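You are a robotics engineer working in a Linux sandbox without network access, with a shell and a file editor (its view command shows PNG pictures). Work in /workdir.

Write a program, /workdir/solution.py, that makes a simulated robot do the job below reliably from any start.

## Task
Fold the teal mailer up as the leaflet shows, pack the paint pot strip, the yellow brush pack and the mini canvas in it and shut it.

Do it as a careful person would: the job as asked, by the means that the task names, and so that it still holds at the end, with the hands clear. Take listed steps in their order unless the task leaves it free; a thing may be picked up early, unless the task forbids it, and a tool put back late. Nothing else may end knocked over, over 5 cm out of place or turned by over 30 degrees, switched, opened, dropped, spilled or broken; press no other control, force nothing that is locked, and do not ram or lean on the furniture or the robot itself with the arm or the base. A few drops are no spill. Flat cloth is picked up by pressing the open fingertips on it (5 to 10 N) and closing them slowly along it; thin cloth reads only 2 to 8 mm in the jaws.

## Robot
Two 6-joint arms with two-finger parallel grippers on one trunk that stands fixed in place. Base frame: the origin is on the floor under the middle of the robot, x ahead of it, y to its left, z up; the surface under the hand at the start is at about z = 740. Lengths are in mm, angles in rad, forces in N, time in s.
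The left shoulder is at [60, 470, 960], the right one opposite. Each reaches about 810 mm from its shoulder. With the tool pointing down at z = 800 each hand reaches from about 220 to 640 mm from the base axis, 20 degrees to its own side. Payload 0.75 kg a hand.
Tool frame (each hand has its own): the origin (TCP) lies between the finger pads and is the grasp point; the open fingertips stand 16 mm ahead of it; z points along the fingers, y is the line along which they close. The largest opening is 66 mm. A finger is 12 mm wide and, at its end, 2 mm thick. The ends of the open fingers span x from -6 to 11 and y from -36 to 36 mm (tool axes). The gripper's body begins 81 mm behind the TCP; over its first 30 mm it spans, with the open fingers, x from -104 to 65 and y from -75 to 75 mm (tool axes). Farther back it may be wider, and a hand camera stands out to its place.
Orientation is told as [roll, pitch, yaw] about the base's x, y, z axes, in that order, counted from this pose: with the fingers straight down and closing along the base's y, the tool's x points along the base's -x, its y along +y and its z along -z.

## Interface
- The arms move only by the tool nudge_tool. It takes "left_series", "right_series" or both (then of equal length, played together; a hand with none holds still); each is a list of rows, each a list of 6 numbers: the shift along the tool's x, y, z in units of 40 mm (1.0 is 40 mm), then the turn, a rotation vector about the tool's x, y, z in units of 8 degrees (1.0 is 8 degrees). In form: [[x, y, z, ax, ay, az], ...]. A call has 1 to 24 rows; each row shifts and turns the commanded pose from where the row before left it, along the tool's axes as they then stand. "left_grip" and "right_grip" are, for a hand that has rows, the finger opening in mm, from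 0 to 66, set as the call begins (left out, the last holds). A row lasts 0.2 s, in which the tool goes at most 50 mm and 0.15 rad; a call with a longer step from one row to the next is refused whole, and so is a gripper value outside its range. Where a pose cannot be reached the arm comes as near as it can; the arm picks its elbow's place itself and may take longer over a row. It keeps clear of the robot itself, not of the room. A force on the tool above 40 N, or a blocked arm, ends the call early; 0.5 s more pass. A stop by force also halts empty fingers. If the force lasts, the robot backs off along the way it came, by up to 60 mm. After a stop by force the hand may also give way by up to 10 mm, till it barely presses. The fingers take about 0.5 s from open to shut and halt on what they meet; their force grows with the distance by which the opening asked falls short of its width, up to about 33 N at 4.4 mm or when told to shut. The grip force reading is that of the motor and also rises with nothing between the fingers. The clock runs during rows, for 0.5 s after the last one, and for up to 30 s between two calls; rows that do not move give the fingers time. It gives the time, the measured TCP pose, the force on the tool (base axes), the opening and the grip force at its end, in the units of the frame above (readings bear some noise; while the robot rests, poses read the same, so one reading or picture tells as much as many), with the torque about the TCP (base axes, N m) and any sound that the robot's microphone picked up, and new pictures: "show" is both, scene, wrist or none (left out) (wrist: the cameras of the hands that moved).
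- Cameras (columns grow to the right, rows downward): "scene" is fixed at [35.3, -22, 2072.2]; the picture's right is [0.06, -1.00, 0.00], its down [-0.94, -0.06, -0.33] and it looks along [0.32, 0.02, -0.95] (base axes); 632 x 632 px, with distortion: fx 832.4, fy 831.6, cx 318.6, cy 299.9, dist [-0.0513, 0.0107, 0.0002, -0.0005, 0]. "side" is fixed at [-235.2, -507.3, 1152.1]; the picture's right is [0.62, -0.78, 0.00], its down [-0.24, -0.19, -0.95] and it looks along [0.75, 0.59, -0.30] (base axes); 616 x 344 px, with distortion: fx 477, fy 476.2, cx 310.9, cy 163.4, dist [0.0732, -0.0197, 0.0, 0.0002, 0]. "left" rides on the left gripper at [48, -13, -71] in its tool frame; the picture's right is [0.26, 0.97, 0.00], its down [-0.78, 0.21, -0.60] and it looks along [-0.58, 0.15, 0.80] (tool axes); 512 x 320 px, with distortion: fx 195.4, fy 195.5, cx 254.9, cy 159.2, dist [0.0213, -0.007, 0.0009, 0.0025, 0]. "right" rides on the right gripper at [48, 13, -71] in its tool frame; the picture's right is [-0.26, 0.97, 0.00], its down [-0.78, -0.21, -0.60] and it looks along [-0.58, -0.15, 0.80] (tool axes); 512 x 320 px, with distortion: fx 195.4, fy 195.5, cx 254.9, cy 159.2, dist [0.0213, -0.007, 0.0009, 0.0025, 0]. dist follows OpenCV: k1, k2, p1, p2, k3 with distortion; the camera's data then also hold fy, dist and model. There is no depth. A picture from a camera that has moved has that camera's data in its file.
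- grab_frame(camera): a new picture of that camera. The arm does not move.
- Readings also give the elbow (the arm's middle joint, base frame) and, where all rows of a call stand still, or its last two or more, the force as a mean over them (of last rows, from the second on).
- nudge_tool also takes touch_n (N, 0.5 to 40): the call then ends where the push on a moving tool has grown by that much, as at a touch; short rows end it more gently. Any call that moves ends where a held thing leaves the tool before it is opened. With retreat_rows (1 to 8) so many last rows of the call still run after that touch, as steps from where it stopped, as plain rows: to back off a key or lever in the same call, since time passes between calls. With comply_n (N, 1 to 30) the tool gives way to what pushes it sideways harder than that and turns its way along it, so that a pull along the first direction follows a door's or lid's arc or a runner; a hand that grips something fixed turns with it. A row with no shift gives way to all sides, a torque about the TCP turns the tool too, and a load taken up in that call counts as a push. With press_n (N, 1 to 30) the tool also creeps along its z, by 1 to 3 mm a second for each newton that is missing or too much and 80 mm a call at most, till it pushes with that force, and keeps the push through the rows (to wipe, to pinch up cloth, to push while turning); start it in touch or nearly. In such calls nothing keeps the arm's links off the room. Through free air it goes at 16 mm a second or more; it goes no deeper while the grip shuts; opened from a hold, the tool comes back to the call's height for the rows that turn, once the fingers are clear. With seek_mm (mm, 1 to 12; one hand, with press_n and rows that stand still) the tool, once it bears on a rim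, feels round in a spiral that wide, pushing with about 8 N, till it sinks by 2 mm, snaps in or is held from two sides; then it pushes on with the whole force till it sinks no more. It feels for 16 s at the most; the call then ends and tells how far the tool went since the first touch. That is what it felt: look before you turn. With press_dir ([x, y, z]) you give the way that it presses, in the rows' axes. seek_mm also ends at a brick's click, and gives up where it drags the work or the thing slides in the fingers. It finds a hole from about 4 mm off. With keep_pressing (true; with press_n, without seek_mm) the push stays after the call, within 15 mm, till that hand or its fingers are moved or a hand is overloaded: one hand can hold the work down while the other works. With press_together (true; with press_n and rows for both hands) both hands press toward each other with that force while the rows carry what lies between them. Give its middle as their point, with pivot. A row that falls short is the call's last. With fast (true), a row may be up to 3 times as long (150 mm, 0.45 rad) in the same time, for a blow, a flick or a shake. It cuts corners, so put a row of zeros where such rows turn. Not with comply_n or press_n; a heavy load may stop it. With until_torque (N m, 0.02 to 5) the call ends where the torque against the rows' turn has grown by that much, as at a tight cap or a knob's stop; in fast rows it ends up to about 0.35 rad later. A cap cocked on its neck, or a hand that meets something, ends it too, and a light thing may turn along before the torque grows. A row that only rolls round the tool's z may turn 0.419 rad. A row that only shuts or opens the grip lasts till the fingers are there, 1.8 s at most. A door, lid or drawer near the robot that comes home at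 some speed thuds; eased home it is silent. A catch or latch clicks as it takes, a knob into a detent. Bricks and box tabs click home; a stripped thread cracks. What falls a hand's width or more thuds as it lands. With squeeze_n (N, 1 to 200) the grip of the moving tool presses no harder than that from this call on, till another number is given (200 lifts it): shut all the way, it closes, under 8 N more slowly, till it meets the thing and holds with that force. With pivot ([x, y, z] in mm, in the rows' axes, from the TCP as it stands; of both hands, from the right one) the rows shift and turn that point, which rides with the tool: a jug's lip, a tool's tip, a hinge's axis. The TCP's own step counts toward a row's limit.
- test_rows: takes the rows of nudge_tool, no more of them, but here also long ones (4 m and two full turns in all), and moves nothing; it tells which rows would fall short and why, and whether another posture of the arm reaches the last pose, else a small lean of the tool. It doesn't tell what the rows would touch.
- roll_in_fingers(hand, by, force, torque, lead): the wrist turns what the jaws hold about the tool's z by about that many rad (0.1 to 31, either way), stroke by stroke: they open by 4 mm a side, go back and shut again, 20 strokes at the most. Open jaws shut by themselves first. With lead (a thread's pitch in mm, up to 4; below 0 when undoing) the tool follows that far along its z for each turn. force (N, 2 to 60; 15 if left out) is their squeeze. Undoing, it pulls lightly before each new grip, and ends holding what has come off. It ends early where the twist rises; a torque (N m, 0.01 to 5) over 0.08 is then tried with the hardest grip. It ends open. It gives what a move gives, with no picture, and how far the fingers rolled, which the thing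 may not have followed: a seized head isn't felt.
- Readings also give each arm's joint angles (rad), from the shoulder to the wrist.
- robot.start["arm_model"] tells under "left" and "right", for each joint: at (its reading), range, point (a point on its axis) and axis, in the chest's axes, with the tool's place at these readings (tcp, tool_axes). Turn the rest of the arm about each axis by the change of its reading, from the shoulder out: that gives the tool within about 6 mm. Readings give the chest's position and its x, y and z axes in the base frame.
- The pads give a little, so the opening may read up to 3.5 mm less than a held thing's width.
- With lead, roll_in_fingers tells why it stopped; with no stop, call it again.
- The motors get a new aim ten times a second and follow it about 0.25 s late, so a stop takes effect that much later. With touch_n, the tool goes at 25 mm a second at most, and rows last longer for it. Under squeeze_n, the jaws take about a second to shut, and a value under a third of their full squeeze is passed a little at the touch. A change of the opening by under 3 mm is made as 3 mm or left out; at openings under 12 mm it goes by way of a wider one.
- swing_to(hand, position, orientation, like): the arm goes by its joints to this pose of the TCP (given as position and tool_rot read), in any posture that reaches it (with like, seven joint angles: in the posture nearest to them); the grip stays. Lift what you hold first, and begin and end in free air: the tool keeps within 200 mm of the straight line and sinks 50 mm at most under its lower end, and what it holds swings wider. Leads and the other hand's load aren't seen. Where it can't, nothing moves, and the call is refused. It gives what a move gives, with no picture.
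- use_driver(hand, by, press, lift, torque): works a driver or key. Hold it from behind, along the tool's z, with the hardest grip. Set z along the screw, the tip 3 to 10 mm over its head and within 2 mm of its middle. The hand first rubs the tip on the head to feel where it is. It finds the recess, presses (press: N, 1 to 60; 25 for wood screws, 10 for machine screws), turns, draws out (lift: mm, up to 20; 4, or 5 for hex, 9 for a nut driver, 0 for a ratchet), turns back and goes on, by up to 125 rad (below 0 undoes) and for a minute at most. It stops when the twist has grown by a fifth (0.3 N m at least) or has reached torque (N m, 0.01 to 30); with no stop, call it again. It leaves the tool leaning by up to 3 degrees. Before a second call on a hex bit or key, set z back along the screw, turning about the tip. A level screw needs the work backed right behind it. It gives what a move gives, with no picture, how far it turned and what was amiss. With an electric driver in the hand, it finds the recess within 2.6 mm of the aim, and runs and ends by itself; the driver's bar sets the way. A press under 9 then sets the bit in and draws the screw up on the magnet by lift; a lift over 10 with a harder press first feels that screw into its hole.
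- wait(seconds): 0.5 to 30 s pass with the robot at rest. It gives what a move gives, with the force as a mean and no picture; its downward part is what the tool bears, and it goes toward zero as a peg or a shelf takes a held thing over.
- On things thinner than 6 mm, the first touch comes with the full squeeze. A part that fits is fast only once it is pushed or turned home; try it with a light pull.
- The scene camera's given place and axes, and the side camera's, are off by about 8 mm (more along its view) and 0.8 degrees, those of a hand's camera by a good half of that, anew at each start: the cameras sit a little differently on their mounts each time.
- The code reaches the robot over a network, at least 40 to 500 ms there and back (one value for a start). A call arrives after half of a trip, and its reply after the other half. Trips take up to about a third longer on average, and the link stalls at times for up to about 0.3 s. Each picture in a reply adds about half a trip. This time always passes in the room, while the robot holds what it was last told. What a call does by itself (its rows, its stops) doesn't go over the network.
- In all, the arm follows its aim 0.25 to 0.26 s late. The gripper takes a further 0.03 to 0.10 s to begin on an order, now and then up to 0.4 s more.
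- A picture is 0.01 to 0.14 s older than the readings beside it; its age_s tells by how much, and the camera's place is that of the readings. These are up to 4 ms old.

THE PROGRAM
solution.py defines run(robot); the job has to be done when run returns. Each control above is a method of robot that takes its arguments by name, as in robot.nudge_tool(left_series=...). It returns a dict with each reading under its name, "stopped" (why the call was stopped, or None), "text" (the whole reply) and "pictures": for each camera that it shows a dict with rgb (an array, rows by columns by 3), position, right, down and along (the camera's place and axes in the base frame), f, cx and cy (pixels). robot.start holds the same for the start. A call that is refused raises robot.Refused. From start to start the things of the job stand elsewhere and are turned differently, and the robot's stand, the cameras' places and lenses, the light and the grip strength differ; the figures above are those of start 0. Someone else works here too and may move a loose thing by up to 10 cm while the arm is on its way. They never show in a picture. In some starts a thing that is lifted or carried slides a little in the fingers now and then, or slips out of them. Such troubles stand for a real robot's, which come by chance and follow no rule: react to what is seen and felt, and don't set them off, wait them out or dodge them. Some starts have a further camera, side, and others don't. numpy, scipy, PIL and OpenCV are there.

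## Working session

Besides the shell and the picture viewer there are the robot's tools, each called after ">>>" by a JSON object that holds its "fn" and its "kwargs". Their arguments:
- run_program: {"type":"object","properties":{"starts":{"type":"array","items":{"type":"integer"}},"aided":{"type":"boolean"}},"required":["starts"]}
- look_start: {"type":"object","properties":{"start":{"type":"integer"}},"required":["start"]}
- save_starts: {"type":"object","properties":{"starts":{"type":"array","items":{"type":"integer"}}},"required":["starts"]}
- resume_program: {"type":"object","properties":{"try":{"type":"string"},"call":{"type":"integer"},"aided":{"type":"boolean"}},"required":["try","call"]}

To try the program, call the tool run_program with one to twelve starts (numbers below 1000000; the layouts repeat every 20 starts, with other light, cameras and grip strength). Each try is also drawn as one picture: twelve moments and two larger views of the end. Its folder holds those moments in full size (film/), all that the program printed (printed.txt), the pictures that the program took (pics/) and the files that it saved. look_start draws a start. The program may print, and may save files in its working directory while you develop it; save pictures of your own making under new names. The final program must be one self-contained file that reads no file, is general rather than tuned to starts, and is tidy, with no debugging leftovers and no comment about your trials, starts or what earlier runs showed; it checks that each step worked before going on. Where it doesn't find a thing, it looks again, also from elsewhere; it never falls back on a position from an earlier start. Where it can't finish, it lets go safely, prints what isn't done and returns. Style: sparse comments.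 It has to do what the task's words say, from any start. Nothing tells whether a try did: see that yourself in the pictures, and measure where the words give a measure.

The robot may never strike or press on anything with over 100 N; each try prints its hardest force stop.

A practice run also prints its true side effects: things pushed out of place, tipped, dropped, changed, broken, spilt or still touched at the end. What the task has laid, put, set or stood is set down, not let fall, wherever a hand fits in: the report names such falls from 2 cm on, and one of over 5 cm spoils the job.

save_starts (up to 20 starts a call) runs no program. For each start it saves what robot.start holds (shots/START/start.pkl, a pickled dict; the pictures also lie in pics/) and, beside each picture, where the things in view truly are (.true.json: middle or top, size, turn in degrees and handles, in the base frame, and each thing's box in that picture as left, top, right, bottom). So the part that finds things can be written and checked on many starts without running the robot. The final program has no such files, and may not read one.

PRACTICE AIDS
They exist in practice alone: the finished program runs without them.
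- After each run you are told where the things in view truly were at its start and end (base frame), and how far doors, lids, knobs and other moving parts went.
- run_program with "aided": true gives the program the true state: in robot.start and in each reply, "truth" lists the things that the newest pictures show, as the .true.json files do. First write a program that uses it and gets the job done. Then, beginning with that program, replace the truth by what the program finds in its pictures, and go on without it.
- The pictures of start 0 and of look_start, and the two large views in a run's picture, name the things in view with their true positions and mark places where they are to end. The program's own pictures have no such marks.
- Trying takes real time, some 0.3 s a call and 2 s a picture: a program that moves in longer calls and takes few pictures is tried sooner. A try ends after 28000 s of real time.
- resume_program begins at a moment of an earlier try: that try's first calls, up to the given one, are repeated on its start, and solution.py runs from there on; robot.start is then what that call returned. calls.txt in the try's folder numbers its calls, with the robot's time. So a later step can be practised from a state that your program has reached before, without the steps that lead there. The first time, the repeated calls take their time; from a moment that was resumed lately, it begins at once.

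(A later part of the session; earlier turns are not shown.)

>>> {"fn": "run_program", "kwargs": {"starts": [5,2,19,16], "aided": true}}

```text
start 5: the program ran to its end; ended at 1383 s after 689 calls; force stops 0; side effects: none; picture: runs/062_start5/film.png
truly, at the start (base frame, mm): teal mailer middle [328.0, 46.0, 741.0], turned -78.0 degrees; paint pot strip middle [654.0, 282.0, 749.0], turned -146.0 degrees; teal mailer inside top [332.0, 47.0, 743.0], turned -78.0 degrees; yellow brush pack middle [612.0, -151.0, 748.0], turned -59.0 degrees; mini canvas middle [430.0, -272.0, 748.0], turned -96.0 degrees; teal mailer left back ear middle [389.0, 190.0, 741.0], turned to 0.0 degrees (shut 90.0, open 0.0); teal mailer left outer wall middle [300.0, 176.0, 741.0], turned to 0.0 degrees (shut 90.0, open 0.0); teal mailer left wall top middle [293.0, 208.0, 741.0], turned to 0.0 degrees (shut 90.0, open 0.0); teal mailer left lid wing middle [481.0, 197.0, 741.0], turned to 0.0 degrees (shut 90.0, open 0.0); teal mailer back wall middle [417.0, 66.0, 741.0], turned to -0.0 degrees (shut 90.0, open 0.0); teal mailer left inner wall middle [286.0, 240.0, 741.0], turned to 0.0 degrees (shut 90.0, open 0.0); teal mailer lid middle [505.0, 85.0, 741.0], turned to -0.0 degrees (shut 90.0, open 0.0); teal mailer left front ear middle [213.0, 151.0, 741.0], turned to -0.0 degrees (shut 90.0, open 0.0); teal mailer front wall middle [240.0, 27.0, 741.0], turned to 0.0 degrees (shut 90.0, open 0.0); teal mailer tuck flap middle [588.0, 104.0, 741.0], turned to -0.0 degrees (shut 90.0, open 0.0); teal mailer right back ear middle [443.0, -59.0, 741.0], turned to 0.0 degrees (shut 90.0, open 0.0)
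truly, at the end (base frame, mm): teal mailer middle [554.0, 46.0, 741.0], turned -73.0 degrees; paint pot strip middle [575.0, 52.0, 752.0], turned -74.0 degrees; teal mailer inside top [558.0, 47.0, 743.0], turned -73.0 degrees; yellow brush pack middle [538.0, 37.0, 751.0], turned -75.0 degrees; mini canvas middle [550.0, 41.0, 769.0], turned -74.0 degrees; teal mailer left lid wing middle [526.0, 133.0, 822.0], turned to 91.3 degrees (shut 90.0, open 0.0); teal mailer left wall top middle [524.0, 142.0, 801.0], turned to 81.4 degrees (shut 90.0, open 0.0); teal mailer left outer wall middle [523.0, 145.0, 771.0], turned to 89.6 degrees (shut 90.0, open 0.0); teal mailer left front ear middle [492.0, 132.0, 770.0], turned to 89.5 degrees (shut 90.0, open 0.0); teal mailer left inner wall middle [525.0, 138.0, 772.0], turned to 97.8 degrees (shut 90.0, open 0.0); teal mailer left back ear middle [557.0, 152.0, 769.0], turned to 89.6 degrees (shut 90.0, open 0.0); teal mailer right front ear middle [551.0, -60.0, 770.0], turned to 89.5 degrees (shut 90.0, open 0.0); teal mailer right lid wing middle [581.0, -43.0, 822.0], turned to 88.4 degrees (shut 90.0, open 0.0); teal mailer right wall top middle [584.0, -50.0, 801.0], turned to 83.0 degrees (shut 90.0, open 0.0); teal mailer right outer wall middle [585.0, -53.0, 771.0], turned to 89.6 degrees (shut 90.0, open 0.0); teal mailer right inner wall middle [583.0, -46.0, 772.0], turned to 96.3 degrees (shut 90.0, open 0.0)
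truly, parts that move: teal mailer left back ear turns from 90 (shut) to 0 (open) degrees: 0 at the start, -75.2 to 134.1 on the way, 89.6 at the end; teal mailer left outer wall turns from 90 (shut) to 0 (open) degrees: 0 at the start, 0 to 90.4 on the way, 89.6 at the end; teal mailer left wall top turns from 90 (shut) to 0 (open) degrees: 0 at the start, -0.2 to 99 on the way, 81.4 at the end; teal mailer left lid wing turns from 90 (shut) to 0 (open) degrees: 0 at the start, -27.5 to 158.1 on the way, 91.3 at the end; teal mailer back wall turns from 90 (shut) to 0 (open) degrees: -0 at the start, -0.1 to 161.6 on the way, 90.8 at the end; teal mailer left inner wall turns from 90 (shut) to 0 (open) degrees: 0 at the start, 0 to 110.7 on the way, 97.8 at the end; teal mailer lid turns from 90 (shut) to 0 (open) degrees: -0 at the start, -5 to 83.4 on the way, 50.5 at the end; teal mailer left front ear turns from 90 (shut) to 0 (open) degrees: -0 at the start, -67.7 to 140.5 on the way, 89.5 at the end
13 cal [325.6  47.4  12.4] [-2.8  1.2 -0. ]
39 aside paint pot st [325  48  12] err[0 0 0] 
59 aside yellow brush [325  48  12] err[0 0 0] 
78 aside mini canvas [325  47  12] err[0 0 0] 
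89 placing blank [330   3   2] err[0 0 0] 
110 raising wing [330   4   2] err[0 0 0] llw=10/-1
135 raising wing [331   5   2] err[0 0 0] llw=38/34
177 back wall [430   1  10] err[ 0 -1  0] bw=83/83 lbe=-38/-40 llw=-5/-6 rbe=-74/-39
188 placing blank agai [423   5   4] err[1 0 0] rbe=-40/-39
214 creasing front wal [420   6   3] err[0 0 0] fw=25/19
245 front wall [423   7   2] err[1 0 0] fw=93/94 lfe=-33/-34 rfe=-33/-36
282 right ears [426   5   2] err[ 1 -1  0] rfe=82/81 rbe=78/80
316 left ears [428   6   2] err[0 0 0] lfe=81/80 lbe=77/76
337 SOUND seat_wall heard: click, click
348 left side wall [429   9   2] err[0 0 0] lfe=90/91 lbe=90/90 low=90/89 lwt=81/77 liw=98/95
370 SOUND seat_wall heard: click, click
381 right side wall [432   6   2] err[-1  1  0] rfe=90/85 rbe=90/86 row=90/88 rwt=82/81 riw=97/96
386 locate pps [455. 452.   0.] err [-0.  1.] 0 5
413 packing paint pot  [431   6   2] err[0 1 0]  item [26. -0.] yaw 0 z12 tilt 0
418 locate ybp [ 495. -446.    0.] err [ 3. -6.] 0 5
443 packing yellow bru [427   7   2] err[1 0 0]  item [-11.  -3.] yaw 0 z11 tilt 0
448 locate mc [ 320. -450.    0.] err [ 0. -3.] 0 5
Trouble with packing the mini canvas: the mini canvas is not where it was
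477 packing mini canva [426   6   3] err[1 1 0]  item [ 3. -4.] yaw 0 z29 tilt 4
495 locate mc [429.   5.  93.] err [-3. -0.] 0 18
499 packing mini canva [426   6   3] err[1 1 0]  item [ 3. -4.] yaw 0 z29 tilt 4
524 tuck flap [429   7   2] err[-3  0  0] tf=65/65
548 left wing of lid [429   6   2] err[1 2 0] tf=65/13 llw=92/85
575 right wing of lid [426   7   2] err[2 2 0] lid=3/0 rlw=29/29
599 right wing of lid [427   8   3] err[1 1 0] lid=-4/0 rlw=88/84
619 lowering lid [427  11   3] err[1 0 0] lid=50/51
643 shutting lid [474  20   9] err[ 1  1 -1] llw=91/79
Trouble with shutting the lid: a pose is out of the left arm's reach
667 shutting lid [510  29  12] err[3 3 0] llw=91/77
Trouble with shutting the lid: a pose is out of the left arm's reach
689 shutting lid [550  45  17] err[1 2 0] llw=91/77
689 HALT tries

start 2: the program ran to its end; ended at 1341 s after 615 calls; force stops 0; side effects: none; picture: runs/062_start2/film.png
truly, at the start (base frame, mm): teal mailer middle [328.0, 112.0, 741.0], turned -57.0 degrees; paint pot strip middle [494.0, 516.0, 749.0], turned -46.0 degrees; teal mailer inside top [331.0, 114.0, 743.0], turned -57.0 degrees; yellow brush pack middle [499.0, -297.0, 748.0], turned -10.0 degrees; mini canvas middle [484.0, -188.0, 748.0], turned -170.0 degrees; teal mailer right front ear middle [323.0, -44.0, 741.0], turned to -0.0 degrees (shut 90.0, open 0.0); teal mailer right inner wall middle [437.0, -54.0, 741.0], turned to 0.0 degrees (shut 90.0, open 0.0); teal mailer right wall top middle [419.0, -27.0, 741.0], turned to 0.0 degrees (shut 90.0, open 0.0); teal mailer right outer wall middle [401.0, 1.0, 741.0], turned to 0.0 degrees (shut 90.0, open 0.0); teal mailer left outer wall middle [255.0, 223.0, 741.0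], turned to 0.0 degrees (shut 90.0, open 0.0); teal mailer back wall middle [404.0, 162.0, 741.0], turned to -0.0 degrees (shut 90.0, open 0.0); teal mailer front wall middle [252.0, 62.0, 741.0], turned to 0.0 degrees (shut 90.0, open 0.0); teal mailer left back ear middle [333.0, 268.0, 741.0], turned to 0.0 degrees (shut 90.0, open 0.0); teal mailer left wall top middle [237.0, 251.0, 741.0], turned to 0.0 degrees (shut 90.0, open 0.0); teal mailer left front ear middle [183.0, 169.0, 741.0], turned to -0.0 degrees (shut 90.0, open 0.0); teal mailer left inner wall middle [219.0, 278.0, 741.0], turned to 0.0 degrees (shut 90.0, open 0.0)
truly, at the end (base frame, mm): teal mailer middle [433.0, 9.0, 741.0], turned -100.0 degrees; paint pot strip middle [461.0, 0.0, 752.0], turned -100.0 degrees; teal mailer inside top [437.0, 8.0, 743.0], turned -100.0 degrees; yellow brush pack middle [425.0, 14.0, 751.0], turned -100.0 degrees; mini canvas middle [437.0, 9.0, 769.0], turned -100.0 degrees; teal mailer right wall top middle [417.0, -90.0, 801.0], turned to 81.4 degrees (shut 90.0, open 0.0); teal mailer left wall top middle [450.0, 108.0, 801.0], turned to 80.7 degrees (shut 90.0, open 0.0); teal mailer right outer wall middle [416.0, -93.0, 771.0], turned to 89.6 degrees (shut 90.0, open 0.0); teal mailer right front ear middle [383.0, -84.0, 770.0], turned to 89.5 degrees (shut 90.0, open 0.0); teal mailer right inner wall middle [417.0, -86.0, 772.0], turned to 97.8 degrees (shut 90.0, open 0.0); teal mailer right lid wing middle [418.0, -81.0, 776.0], turned to 90.7 degrees (shut 90.0, open 0.0); teal mailer left outer wall middle [451.0, 111.0, 771.0], turned to 89.6 degrees (shut 90.0, open 0.0); teal mailer right back ear middle [450.0, -95.0, 769.0], turned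 to 89.6 degrees (shut 90.0, open 0.0); teal mailer left inner wall middle [449.0, 104.0, 773.0], turned to 98.5 degrees (shut 90.0, open 0.0); teal mailer left lid wing middle [449.0, 99.0, 776.0], turned to 91.2 degrees (shut 90.0, open 0.0); teal mailer left back ear middle [483.0, 102.0, 769.0], turned to 89.6 degrees (shut 90.0, open 0.0)
truly, parts that move: teal mailer right front ear turns from 90 (shut) to 0 (open) degrees: -0 at the start, -69.4 to 139.9 on the way, 89.5 at the end; teal mailer right inner wall turns from 90 (shut) to 0 (open) degrees: 0 at the start, 0 to 108.8 on the way, 97.8 at the end; teal mailer right wall top turns from 90 (shut) to 0 (open) degrees: 0 at the start, -0.2 to 99.7 on the way, 81.4 at the end; teal mailer right outer wall turns from 90 (shut) to 0 (open) degrees: 0 at the start, 0 to 90.4 on the way, 89.6 at the end; teal mailer left outer wall turns from 90 (shut) to 0 (open) degrees: 0 at the start, 0 to 90.4 on the way, 89.6 at the end; teal mailer back wall turns from 90 (shut) to 0 (open) degrees: -0 at the start, -0.1 to 162 on the way, 90.9 at the end; teal mailer front wall turns from 90 (shut) to 0 (open) degrees: 0 at the start, 0 to 159.9 on the way, 89.5 at the end; teal mailer left back ear turns from 90 (shut) to 0 (open) degrees: 0 at the start, -77.2 to 136.6 on the way, 89.6 at the end
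13 cal [333.2 109.1  33.2] [ 5.  -2.2 -0.1]
19 locate ybp [ 498. -303.  172.] err [-5. -4.] 2 5
25 locate ybp [ 498. -303.  172.] err [-5. -4.] 2 5
47 aside yellow brush [333 109  33] err[0 0 0] 
67 aside mini canvas [333 110  33] err[0 0 0] 
80 placing blank [336   7   4] err[ 0 -1 -1] 
101 raising wing [337   9   4] err[ 0 -1  0] llw=42/35
147 back wall [430  -2  11] err[ 0 -1 -1] bw=84/84 lbe=-41/-41 llw=-5/-7 rbe=-75/-42
159 placing blank agai [420   6   3] err[ 0 -1  0] rbe=-44/-34
184 creasing front wal [420   6   3] err[ 1 -1  0] fw=25/19 rbe=-44/-19
216 front wall [421   6   2] err[ 0 -1  0] fw=94/94 lfe=-37/-38 rfe=-37/-38 rbe=-43/-19
252 right ears [422   4   2] err[ 0 -1  0] rfe=81/80 rbe=80/82
285 left ears [423   4   1] err[ 0 -1  0] lfe=80/79 lbe=79/79
306 SOUND seat_wall heard: click, click
317 left side wall [421   6   1] err[-1 -1  0] lfe=90/90 lbe=90/92 low=90/89 lwt=80/77 liw=99/96
340 SOUND seat_wall heard: click, click
351 right side wall [424   4   1] err[-1  0  0] rfe=90/83 rbe=90/86 row=90/88 rwt=81/88 riw=99/99
377 packing paint pot  [423   4   1] err[0 0 0]  item [25. -4.] yaw -1 z12 tilt 0
382 locate ybp [ 486. -447.   -1.] err [ 7. -6.] 0 5
415 packing yellow bru [419   3   0] err[0 0 0]  item [-12.   3.] yaw 0 z11 tilt 0
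420 locate mc [ 321. -450.    0.] err [-2. -2.] 0 5
Trouble with packing the mini canvas: the mini canvas is not where it was
449 packing mini canva [417   3   0] err[0 0 0]  item [2. 1.] yaw 0 z29 tilt 5
467 locate mc [421.  25.  90.] err [-21.   2.] 0 18
471 packing mini canva [417   2   0] err[0 0 0]  item [2. 1.] yaw 0 z29 tilt 5
497 tuck flap [415   4   0] err[-1  1  0] tf=66/65
524 left wing of lid [413   5   0] err[0 1 0] tf=66/-2 llw=91/85
548 right wing of lid [413   3  -1] err[0 0 1] rlw=91/88
570 lowering lid [412   3  -1] err[0 1 1] lid=50/56
592 shutting lid [435   4  -9] err[ 0 -1  1] tf=53/55 llw=91/79
615 shutting lid [438   7 -10] err[ 0 -1  0] lid=91/86 tf=88/89 llw=91/79
615 FINISHED

start 19: the program ran to its end; ended at 1352 s after 719 calls; force stops 0; side effects: none; picture: runs/062_start19/film.png
truly, at the start (base frame, mm): teal mailer middle [342.0, -56.0, 741.0], turned -74.0 degrees; paint pot strip middle [468.0, 399.0, 749.0], turned -19.0 degrees; teal mailer inside top [346.0, -55.0, 743.0], turned -74.0 degrees; yellow brush pack middle [644.0, -223.0, 748.0], turned 118.0 degrees; mini canvas middle [286.0, -345.0, 748.0], turned 155.0 degrees; teal mailer left outer wall middle [305.0, 72.0, 741.0], turned to 0.0 degrees (shut 90.0, open 0.0); teal mailer left back ear middle [392.0, 92.0, 741.0], turned to 0.0 degrees (shut 90.0, open 0.0); teal mailer left wall top middle [296.0, 103.0, 741.0], turned to 0.0 degrees (shut 90.0, open 0.0); teal mailer left inner wall middle [286.0, 134.0, 741.0], turned to 0.0 degrees (shut 90.0, open 0.0); teal mailer back wall middle [430.0, -30.0, 741.0], turned to -0.0 degrees (shut 90.0, open 0.0); teal mailer left front ear middle [220.0, 41.0, 741.0], turned to -0.0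 degrees (shut 90.0, open 0.0); teal mailer left lid wing middle [485.0, 105.0, 741.0], turned to 0.0 degrees (shut 90.0, open 0.0); teal mailer front wall middle [255.0, -81.0, 741.0], turned to 0.0 degrees (shut 90.0, open 0.0); teal mailer lid middle [515.0, -5.0, 741.0], turned to -0.0 degrees (shut 90.0, open 0.0); teal mailer right back ear middle [464.0, -153.0, 741.0], turned to 0.0 degrees (shut 90.0, open 0.0); teal mailer right outer wall middle [380.0, -183.0, 741.0], turned to 0.0 degrees (shut 90.0, open 0.0)
truly, at the end (base frame, mm): teal mailer middle [536.0, 8.0, 741.0], turned -97.0 degrees; paint pot strip middle [559.0, 5.0, 752.0], turned -98.0 degrees; teal mailer inside top [540.0, 8.0, 743.0], turned -97.0 degrees; yellow brush pack middle [518.0, 6.0, 751.0], turned 81.0 degrees; mini canvas middle [531.0, 4.0, 769.0], turned 81.0 degrees; teal mailer right lid wing middle [522.0, -82.0, 817.0], turned to 91.5 degrees (shut 90.0, open 0.0); teal mailer right wall top middle [523.0, -91.0, 801.0], turned to 81.9 degrees (shut 90.0, open 0.0); teal mailer left lid wing middle [546.0, 100.0, 817.0], turned to 88.0 degrees (shut 90.0, open 0.0); teal mailer left wall top middle [549.0, 107.0, 801.0], turned to 81.4 degrees (shut 90.0, open 0.0); teal mailer right front ear middle [490.0, -87.0, 769.0], turned to 89.6 degrees (shut 90.0, open 0.0); teal mailer left front ear middle [516.0, 112.0, 769.0], turned to 89.6 degrees (shut 90.0, open 0.0); teal mailer right outer wall middle [523.0, -95.0, 771.0], turned to 89.6 degrees (shut 90.0, open 0.0); teal mailer right inner wall middle [524.0, -88.0, 772.0], turned to 97.3 degrees (shut 90.0, open 0.0); teal mailer left outer wall middle [550.0, 111.0, 771.0], turned to 89.6 degrees (shut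 90.0, open 0.0); teal mailer right back ear middle [557.0, -96.0, 769.0], turned to 89.6 degrees (shut 90.0, open 0.0); teal mailer left inner wall middle [549.0, 104.0, 772.0], turned to 97.8 degrees (shut 90.0, open 0.0)
truly, parts that move: teal mailer left outer wall turns from 90 (shut) to 0 (open) degrees: 0 at the start, 0 to 90.4 on the way, 89.6 at the end; teal mailer left back ear turns from 90 (shut) to 0 (open) degrees: 0 at the start, -75.6 to 136.8 on the way, 89.6 at the end; teal mailer left wall top turns from 90 (shut) to 0 (open) degrees: 0 at the start, -0.2 to 99.3 on the way, 81.4 at the end; teal mailer left inner wall turns from 90 (shut) to 0 (open) degrees: 0 at the start, 0 to 111 on the way, 97.8 at the end; teal mailer back wall turns from 90 (shut) to 0 (open) degrees: -0 at the start, -0.1 to 161.6 on the way, 91.2 at the end; teal mailer left front ear turns from 90 (shut) to 0 (open) degrees: -0 at the start, -68.4 to 139.9 on the way, 89.6 at the end; teal mailer left lid wing turns from 90 (shut) to 0 (open) degrees: 0 at the start, -26 to 151.5 on the way, 88 at the end; teal mailer front wall turns from 90 (shut) to 0 (open) degrees: 0 at the start, 0 to 160 on the way, 90.7 at the end
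13 cal [340.5 -51.6  16.5] [-1.8  3.4  0.1]
35 aside paint pot st [341 -51  17] err[0 0 0] 
58 aside yellow brush [341 -51  17] err[0 0 0] 
63 locate mc [ 285. -341.  156.] err [0. 0.] 0 5
85 aside mini canvas [340 -52  17] err[0 0 0] 
97 placing blank [327 -10   2] err[0 0 0] 
119 raising wing [328  -9   2] err[0 0 0] llw=36/32
166 back wall [449 -26  27] err[ 1 -1  0] bw=80/80 lbe=-30/-32 llw=-5/-4 rbe=-75/-40
179 placing blank agai [421  -1   6] err[0 0 0] rbe=-40/-40
190 placing blank agai [417   7   2] err[ 0 -1  0] 
221 creasing front wal [421   9   1] err[0 0 0] fw=25/19
255 front wall [427   8  -1] err[1 0 0] fw=94/96 lfe=-37/-39 rfe=-37/-39
290 right ears [429   7  -2] err[1 0 0] rfe=79/78 rbe=81/76
324 left ears [433  10  -2] err[1 0 0] lfe=80/79 lbe=78/76
346 SOUND seat_wall heard: click, click
358 left side wall [432  12  -2] err[1 0 0] lfe=90/80 lbe=90/90 low=90/87 lwt=81/66 liw=98/98
380 SOUND seat_wall heard: click, click
391 right side wall [431  10  -3] err[1 1 0] rfe=90/86 rbe=90/83 row=90/89 rwt=81/60 riw=98/98
396 locate pps [454. 452.   0.] err [ 1. -1.] 0 5
424 packing paint pot  [431   9  -3] err[0 1 0]  item [21.  2.] yaw -1 z12 tilt 0
429 locate ybp [ 497. -446.    0.] err [1. 5.] 0 5
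460 packing yellow bru [425   6  -3] err[-1  1  0]  item [-12.  -2.] yaw 0 z11 tilt 0
465 locate mc [ 320. -451.    0.] err [ 4. -0.] 0 5
Trouble with packing the mini canvas: the mini canvas is not where it was
500 packing mini canva [424   7  -3] err[-1  2  0]  item [ 2. -1.] yaw 0 z29 tilt 4
518 locate mc [429.   8.  87.] err [ 3. -3.] 0 18
522 packing mini canva [424   7  -3] err[-1  2  0]  item [ 2. -1.] yaw 0 z29 tilt 4
549 tuck flap [429   9  -3] err[0 1 0] tf=65/62
573 left wing of lid [430   7  -4] err[0 1 0] tf=65/20 llw=88/82
600 right wing of lid [426   6  -4] err[2 1 0] lid=3/0 rlw=30/30
628 right wing of lid [427   7  -4] err[1 1 0] lid=-4/0 rlw=92/88
652 lowering lid [426  10  -5] err[2 1 0] lid=51/52
676 shutting lid [479  13  -5] err[1 1 0] 
698 shutting lid [509  13 -10] err[0 1 0] tf=54/53 llw=88/76
Trouble with shutting the lid: a pose is out of the left arm's reach
719 shutting lid [534  12  -8] err[1 1 1] tf=65/68 llw=88/76
719 HALT tries

start 16: the program ran to its end; ended at 568 s after 273 calls; force stops 0; side effects: none; picture: runs/062_start16/film.png
truly, at the start (base frame, mm): teal mailer middle [350.0, -20.0, 741.0], turned -93.0 degrees; paint pot strip middle [442.0, 382.0, 749.0], turned 10.0 degrees; teal mailer inside top [354.0, -20.0, 743.0], turned -93.0 degrees; yellow brush pack middle [593.0, -249.0, 748.0], turned 50.0 degrees; mini canvas middle [454.0, -358.0, 748.0], turned 92.0 degrees; teal mailer left wall top middle [360.0, 146.0, 741.0], turned to 0.0 degrees (shut 90.0, open 0.0); teal mailer left inner wall middle [362.0, 178.0, 741.0], turned to 0.0 degrees (shut 90.0, open 0.0); teal mailer left outer wall middle [358.0, 113.0, 741.0], turned to 0.0 degrees (shut 90.0, open 0.0); teal mailer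 left back ear middle [447.0, 102.0, 741.0], turned to 0.0 degrees (shut 90.0, open 0.0); teal mailer left front ear middle [268.0, 112.0, 741.0], turned to -0.0 degrees (shut 90.0, open 0.0); teal mailer left lid wing middle [538.0, 83.0, 741.0], turned to 0.0 degrees (shut 90.0, open 0.0); teal mailer back wall middle [441.0, -25.0, 741.0], turned to -0.0 degrees (shut 90.0, open 0.0); teal mailer right wall top middle [341.0, -185.0, 741.0], turned to 0.0 degrees (shut 90.0, open 0.0); teal mailer right inner wall middle [339.0, -218.0, 741.0], turned to 0.0 degrees (shut 90.0, open 0.0); teal mailer right outer wall middle [343.0, -153.0, 741.0], turned to 0.0 degrees (shut 90.0, open 0.0); teal mailer right back ear middle [433.0, -152.0, 741.0], turned to 0.0 degrees (shut 90.0, open 0.0)
truly, at the end (base frame, mm): teal mailer middle [332.0, 35.0, 741.0], turned -112.0 degrees; paint pot strip middle [458.0, 447.0, 749.0], turned 179.0 degrees; teal mailer inside top [336.0, 33.0, 743.0], turned -112.0 degrees; yellow brush pack middle [491.0, -454.0, 748.0], turned -1.0 degrees; mini canvas middle [312.0, -452.0, 748.0], turned 0.0 degrees; teal mailer right inner wall middle [259.0, -150.0, 742.0], turned to 0.1 degrees (shut 90.0, open 0.0); teal mailer right lid wing middle [383.0, -108.0, 834.0], turned to -1.0 degrees (shut 90.0, open 0.0); teal mailer right wall top middle [271.0, -120.0, 742.0], turned to 0.1 degrees (shut 90.0, open 0.0); teal mailer left front ear middle [295.0, 186.0, 742.0], turned to 0.8 degrees (shut 90.0, open 0.0); teal mailer right back ear middle [364.0, -115.0, 757.0], turned to 0.9 degrees (shut 90.0, open 0.0); teal mailer left inner wall middle [405.0, 219.0, 743.0], turned to 0.1 degrees (shut 90.0, open 0.0); teal mailer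 right outer wall middle [283.0, -89.0, 742.0], turned to 0.3 degrees (shut 90.0, open 0.0); teal mailer left wall top middle [393.0, 189.0, 742.0], turned to -0.1 degrees (shut 90.0, open 0.0); teal mailer left outer wall middle [381.0, 158.0, 742.0], turned to 0.8 degrees (shut 90.0, open 0.0); teal mailer right front ear middle [202.0, -51.0, 743.0], turned to 1.2 degrees (shut 90.0, open 0.0); teal mailer tuck flap middle [411.0, 3.0, 918.0], turned to -0.7 degrees (shut 90.0, open 0.0)
truly, parts that move: teal mailer left wall top turns from 90 (shut) to 0 (open) degrees: 0 at the start, -0.2 to 0.1 on the way, -0.1 at the end; teal mailer left inner wall turns from 90 (shut) to 0 (open) degrees: 0 at the start, 0 to 0.2 on the way, 0.1 at the end; teal mailer left outer wall turns from 90 (shut) to 0 (open) degrees: 0 at the start, -0.1 to 2 on the way, 0.8 at the end; teal mailer left back ear turns from 90 (shut) to 0 (open) degrees: 0 at the start, 0 to 0.1 on the way, 0.1 at the end; teal mailer left front ear turns from 90 (shut) to 0 (open) degrees: -0 at the start, -0 to 1.2 on the way, 0.8 at the end; teal mailer left lid wing turns from 90 (shut) to 0 (open) degrees: 0 at the start, -26.8 to 80.7 on the way, -2.8 at the end; teal mailer back wall turns from 90 (shut) to 0 (open) degrees: -0 at the start, -0.1 to 78 on the way, 33.6 at the end; teal mailer right wall top turns from 90 (shut) to 0 (open) degrees: 0 at the start, -0.5 to 1 on the way, 0.1 at the end
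13 cal [351.5 -18.5  -2.7] [ 0.9 -1.8  0.5]
38 aside paint pot st [352 -19  -3] err[-1  0  0] 
60 aside yellow brush [352 -19  -3] err[-1  0  0] 
81 aside mini canvas [352 -19  -3] err[-1  0  0] 
92 placing blank [332  -6  -1] err[0 1 0] 
115 raising wing [333  -4  -2] err[0 0 0] llw=35/28
133 STOP ['fold_back_wall', 'sweep'] stopped in row 6 (left hand): the held thing left the tool; the commanded pose is now the 
Trouble with the back wall: the lid's wing has slipped from the fingers
147 back wall [332  -5  -2] err[0 0 1] bw=7/21 lid=70/0
188 back wall [374   0   4] err[-1  0  0] bw=21/72 lid=68/0 lbe=0/-42 llw=0/4 rbe=1/-21
Trouble with the back wall: the lid's wing is not between the fingers
206 back wall [373 -13  -1] err[0 1 0] bw=20/81 lid=72/0 lbe=0/-20 rbe=1/-21
217 placing blank agai [407   6   0] err[-1  0  0] bw=20/82 lid=72/0 lbe=0/-13 rbe=1/-20
Trouble with creasing the front wall: the lid's wing is not between the fingers
233 creasing front wal [407  -7  -3] err[-1  1  0] bw=21/83 lid=74/0 llw=1/-19 rbe=1/-19
257 creasing front wal [333  36 -21] err[0 0 0] bw=34/88 lid=67/0 lbe=0/-14 rbe=1/-16
Trouble with creasing the front wall: the lid's wing is not between the fingers
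273 creasing front wal [332  36 -21] err[0 0 0] bw=34/87 lid=67/0 lbe=0/-14 rbe=1/-15
273 HALT tries
```

```bash
cd /workdir && L(){ awk -v a=$2 -v b=$3 '$1>=a && $1<=b' runs/$1/lines.txt | cut -c1-175; }; L 062_start16 116 140; echo; L 062_start5 136 150; echo; L 062_start19 120 136
```

```text
  116 fold_back_wall/take_wing L [ 34 246 116] e[0 0 0] F[-4  1  2] w26.0 | box [0 0 0] t0 z1 llw=35
  117 fold_back_wall/take_wing L [147 197  60] e[-2  0 -2] F[-5  1  2] w26.0 | box [0 0 0] t0 z1 llw=35
  118 fold_back_wall/take_wing L [168 143  28] e[ 0  0 -1] F[-6  2  3] w26.0 | box [0 0 0] t0 z1 llw=35
  119 fold_back_wall/take_wing L [186 127  29] e[18 16 17] F[-9 11 19] w26.0 | box [0 0 0] t0 z1 llw=35
  120 fold_back_wall/take_wing L [187 126  28] e[19 15 17] F[-9 11 20] w26.0 | box [0 0 0] t0 z1 llw=35
  121 fold_back_wall/take_wing L [187 126  28] e[19 15 17] F[ 1  9 21] w26.0 | box [0 0 0] t0 z1 llw=35
  122 fold_back_wall/take_wing L [187 126  28] e[19 15 17] F[-3  8 19] w26.0 | box [0 0 0] t0 z1 llw=35
  123 take_wing/pinch L [187 126  28] e[19 15 17] F[ 2  8 21] w2.1 | box [-1 -1  0] t1 z3 llw=28
  124 fold_back_wall/press R [-15  20  89] e[ 0  0 -1] F[-1 -5  1] w0.0 | box [-1 -1  0] t1 z3 llw=28
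  125 fold_back_wall/press R [-15  20  14] e[0 0 0] F[1 0 2] w0.0 | box [-1 -1 -1] t1 z3 llw=28
  126 fold_back_wall/press R [-16  20   6] e[-1  0  3] F[-3 -7 12] w0.0 | box [-1 -1 -1] t0 z0 llw=28
  127 fold_back_wall/press R [-15  19   6] e[0 0 0] F[ 1  0 24] w0.0 | box [-1 -1 -1] t0 z0 llw=28
  128 fold_back_wall/sweep L [178 122  50] e[18 13  8] F[13  0 -1] w2.1 | R [-16  20   6] e[0 0 0] F[-1  3 13] w0.0 | box [-1 -1  0] t0 z0 bw=5 llw=39 lid=9
  129 fold_back_wall/sweep L [164 123  73] e[17 13  7] F[11  2  0] w2.1 | R [-16  20   6] e[-1  0  0] F[-3  0 13] w0.0 | box [-1 -1  0] t0 z0 bw=14 llw=38 lid=15
  130 fold_back_wall/sweep L [141 122  87] e[12 10  3] F[11  0 -1] w3.6 | R [-16  20   6] e[-1  0  0] F[-2  2 12] w0.0 | box [-1 -1  0] t0 z0 bw=15 llw=41 lid=33
  131 fold_back_wall/sweep L [115 118  96] e[ 7  5 -1] F[7 3 3] w5.7 | R [-17  19   5] e[-1  0  0] F[-3 -2 12] w0.0 | box [-1 -1  0] t0 z0 bw=18 llw=47 lid=47
  132 fold_back_wall/sweep L [ 66 112  92] e[-12  -2 -15] F[6 0 3] w9.1 | R [-17  19   5] e[-1  0  0] F[-5 -3 11] w0.0 | box [-2 -1  0] t0 z0 bw=26 llw=60 lid=70
133 STOP ['fold_back_wall', 'sweep'] stopped in row 6 (left hand): the held thing left the tool; the commanded pose is now the 
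  133 fold_back_wall/sweep L [ 34 115  89] e[-15   1 -18] F[0 0 0] w0.0 | R [-17  19   5] e[-1  0  0] F[-2 -1  5] w0.0 | box [-2 -1  0] t0 z0 bw=7 llw=39
  136 fold_back_wall/sweep L [ 36 113  88] e[-12  -1 -19] F[-2  2  2] w0.0 | R [-16  20   6] e[0 0 0] F[-1  1 23] w0.0 | box [-1 -1  0] t0 z0 bw=7 llw=39
  136 TROUBLE the lid's wing has slipped from the fingers []
  137 attempt/let_go L [ 37 112  88] e[ 0 -1  0] F[-3  4 11] w0.0 | box [-1 -1  0] t0 z0 bw=7 llw=39
  138 attempt/let_go R [-17  21   6] e[-1  1  0] F[ 0  0 -2] w0.0 | box [-1 -1  0] t0 z1 bw=7 llw=39
  139 attempt/let_go L [ 36 140  89] e[-3 -1 -5] F[ 3 -2 -4] w0.0 | box [-1 -1  0] t0 z1 bw=7 llw=39
  140 attempt/let_go R [-26  12  32] e[ 1 -2 -2] F[ 2  5 -3] w0.0 | box [-1 -1  0] t0 z1 bw=7 llw=39

  136 fold_back_wall/take_wing L [ 47 247 120] e[1 0 0] F[-4  1  2] w25.8 | box [0 0 0] t0 z1 llw=38
  137 fold_back_wall/take_wing L [150 191  70] e[ 0 -1  0] F[-3  1  2] w25.8 | box [0 0 0] t0 z1 llw=38
  138 fold_back_wall/take_wing L [167 140  34] e[-1  0  1] F[-5  2  3] w25.8 | box [0 0 0] t0 z1 llw=38
  139 fold_back_wall/take_wing L [168 111  14] e[0 1 0] F[-5  2  2] w25.8 | box [0 0 0] t0 z1 llw=38
  140 take_wing/pinch L [169 110  14] e[1 0 1] F[-5  2  3] w2.0 | box [1 0 0] t0 z1 llw=33
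  141 fold_back_wall/press R [-16  19  89] e[-1 -1 -1] F[-3 -6  1] w0.0 | box [ 1 -1  0] t0 z1 llw=33
  142 fold_back_wall/press R [-16  20  14] e[-1  0  0] F[0 1 2] w0.0 | box [ 1 -1  0] t0 z1 llw=33
  143 fold_back_wall/press R [-17  19   3] e[-2 -1  0] F[-1 -1  8] w0.0 | box [ 1 -1  0] t0 z0 llw=33
  144 fold_back_wall/press R [-16  19   3] e[0 0 0] F[ 0  1 24] w0.0 | box [ 1 -1  0] t0 z0 llw=33
  145 fold_back_wall/sweep L [161 109  41] e[ 1  0 -1] F[ 7 -4 -5] w2.0 | R [-17  19   3] e[-1  0  0] F[-1  1 12] w0.0 | box [0 0 1] t0 z1 bw=12 llw=39
  146 fold_back_wall/sweep L [148 111  64] e[ 1  1 -1] F[ 6 -3 -5] w2.0 | R [-18  19   4] e[-1  0  0] F[-3  0 11] w0.0 | box [0 0 1] t0 z1 bw=25 llw=37 lid=6
  147 fold_back_wall/sweep L [130 112  83] e[ 0  1 -1] F[ 7  0 -4] w2.0 | R [-18  19   3] e[-1  0  0] F[-2  1 11] w0.0 | box [0 0 1] t0 z0 bw=40 llw=30 lid=6
  148 fold_back_wall/sweep L [109 114  97] e[0 1 0] F[ 4 -1  1] w2.0 | R [-18  19   3] e[-1  0  0] F[-2  1 12] w0.0 | box [0 0 1] t0 z0 bw=55 llw=21 lid=6
  149 fold_back_wall/sweep L [ 78 115 107] e[1 1 0] F[ 5 -1  9] w2.0 | R [-18  19   3] e[-1  0  0] F[-2  2 12] w0.0 | box [0 0 1] t0 z0 bw=76 llw=8 lid=5
  150 fold_back_wall/sweep L [ 53 115 108] e[5 1 1] F[ 0  1 16] w2.0 | R [-18  19   3] e[-1  0  0] F[ 0  0 20] w0.0 | box [0 0 1] t0 z0 bw=91 llw=-3 lid=6

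  120 fold_back_wall/take_wing L [ 45 248 120] e[0 0 1] F[-4  1  0] w25.9 | box [0 0 0] t0 z1 llw=36
  121 fold_back_wall/take_wing L [152 194  69] e[1 0 1] F[-4  1  1] w25.9 | box [0 0 0] t0 z1 llw=36
  122 fold_back_wall/take_wing L [167 139  33] e[-1 -2  1] F[-5  2  2] w25.9 | box [0 0 0] t0 z1 llw=36
  123 fold_back_wall/take_wing L [169 141  32] e[1 0 0] F[-6  1  2] w25.9 | box [0 0 0] t0 z1 llw=36
  124 fold_back_wall/take_wing L [176 114  19] e[8 3 5] F[-6  5  6] w25.9 | box [0 0 0] t0 z1 llw=36
  125 fold_back_wall/take_wing L [175 114  19] e[7 3 6] F[0 4 8] w25.9 | box [0 0 0] t0 z1 llw=36
  126 fold_back_wall/take_wing L [175 114  19] e[7 3 6] F[-1  5 12] w25.9 | box [0 0 0] t0 z1 llw=36
  127 fold_back_wall/take_wing L [175 114  19] e[7 3 6] F[ 3  2 13] w25.9 | box [0 0 0] t0 z1 llw=36
  128 take_wing/pinch L [174 114  19] e[6 3 6] F[ 2  2 13] w2.2 | box [0 0 0] t0 z1 llw=32
  129 fold_back_wall/press R [-15  22  95] e[0 2 5] F[-1 -5  0] w0.0 | box [0 0 0] t0 z1 llw=32
  130 fold_back_wall/press R [-16  19  16] e[-1 -1  2] F[0 0 1] w0.0 | box [0 0 0] t0 z1 llw=32
  131 fold_back_wall/press R [-16  19  13] e[-1 -1 -1] F[-3 -5  2] w0.0 | box [0 0 0] t0 z1 llw=32
  132 fold_back_wall/press R [-15  18   4] e[ 0 -2  1] F[-5 -5 14] w0.0 | box [0 0 0] t0 z0 llw=32
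  133 fold_back_wall/press R [-15  18   4] e[0 0 0] F[-2 -1 27] w0.0 | box [0 0 0] t0 z0 llw=31
  134 fold_back_wall/sweep L [168 112  41] e[ 7  3 -1] F[ 9 -2 -3] w2.2 | R [-15  18   4] e[0 0 0] F[-3 -3 16] w0.0 | box [0 0 0] t0 z0 bw=7 llw=38 lid=6
  135 fold_back_wall/sweep L [154 113  66] e[7 3 1] F[ 9 -1 -2] w2.2 | R [-15  18   4] e[0 0 0] F[-4 -2 15] w0.0 | box [-1  1  0] t0 z0 bw=21 llw=37 lid=9
  136 fold_back_wall/sweep L [135 115  87] e[6 4 3] F[ 8  2 -1] w2.2 | R [-15  18   4] e[0 0 0] F[-4 -4 16] w0.0 | box [-1  1  0] t0 z0 bw=36 llw=30 lid=10
```

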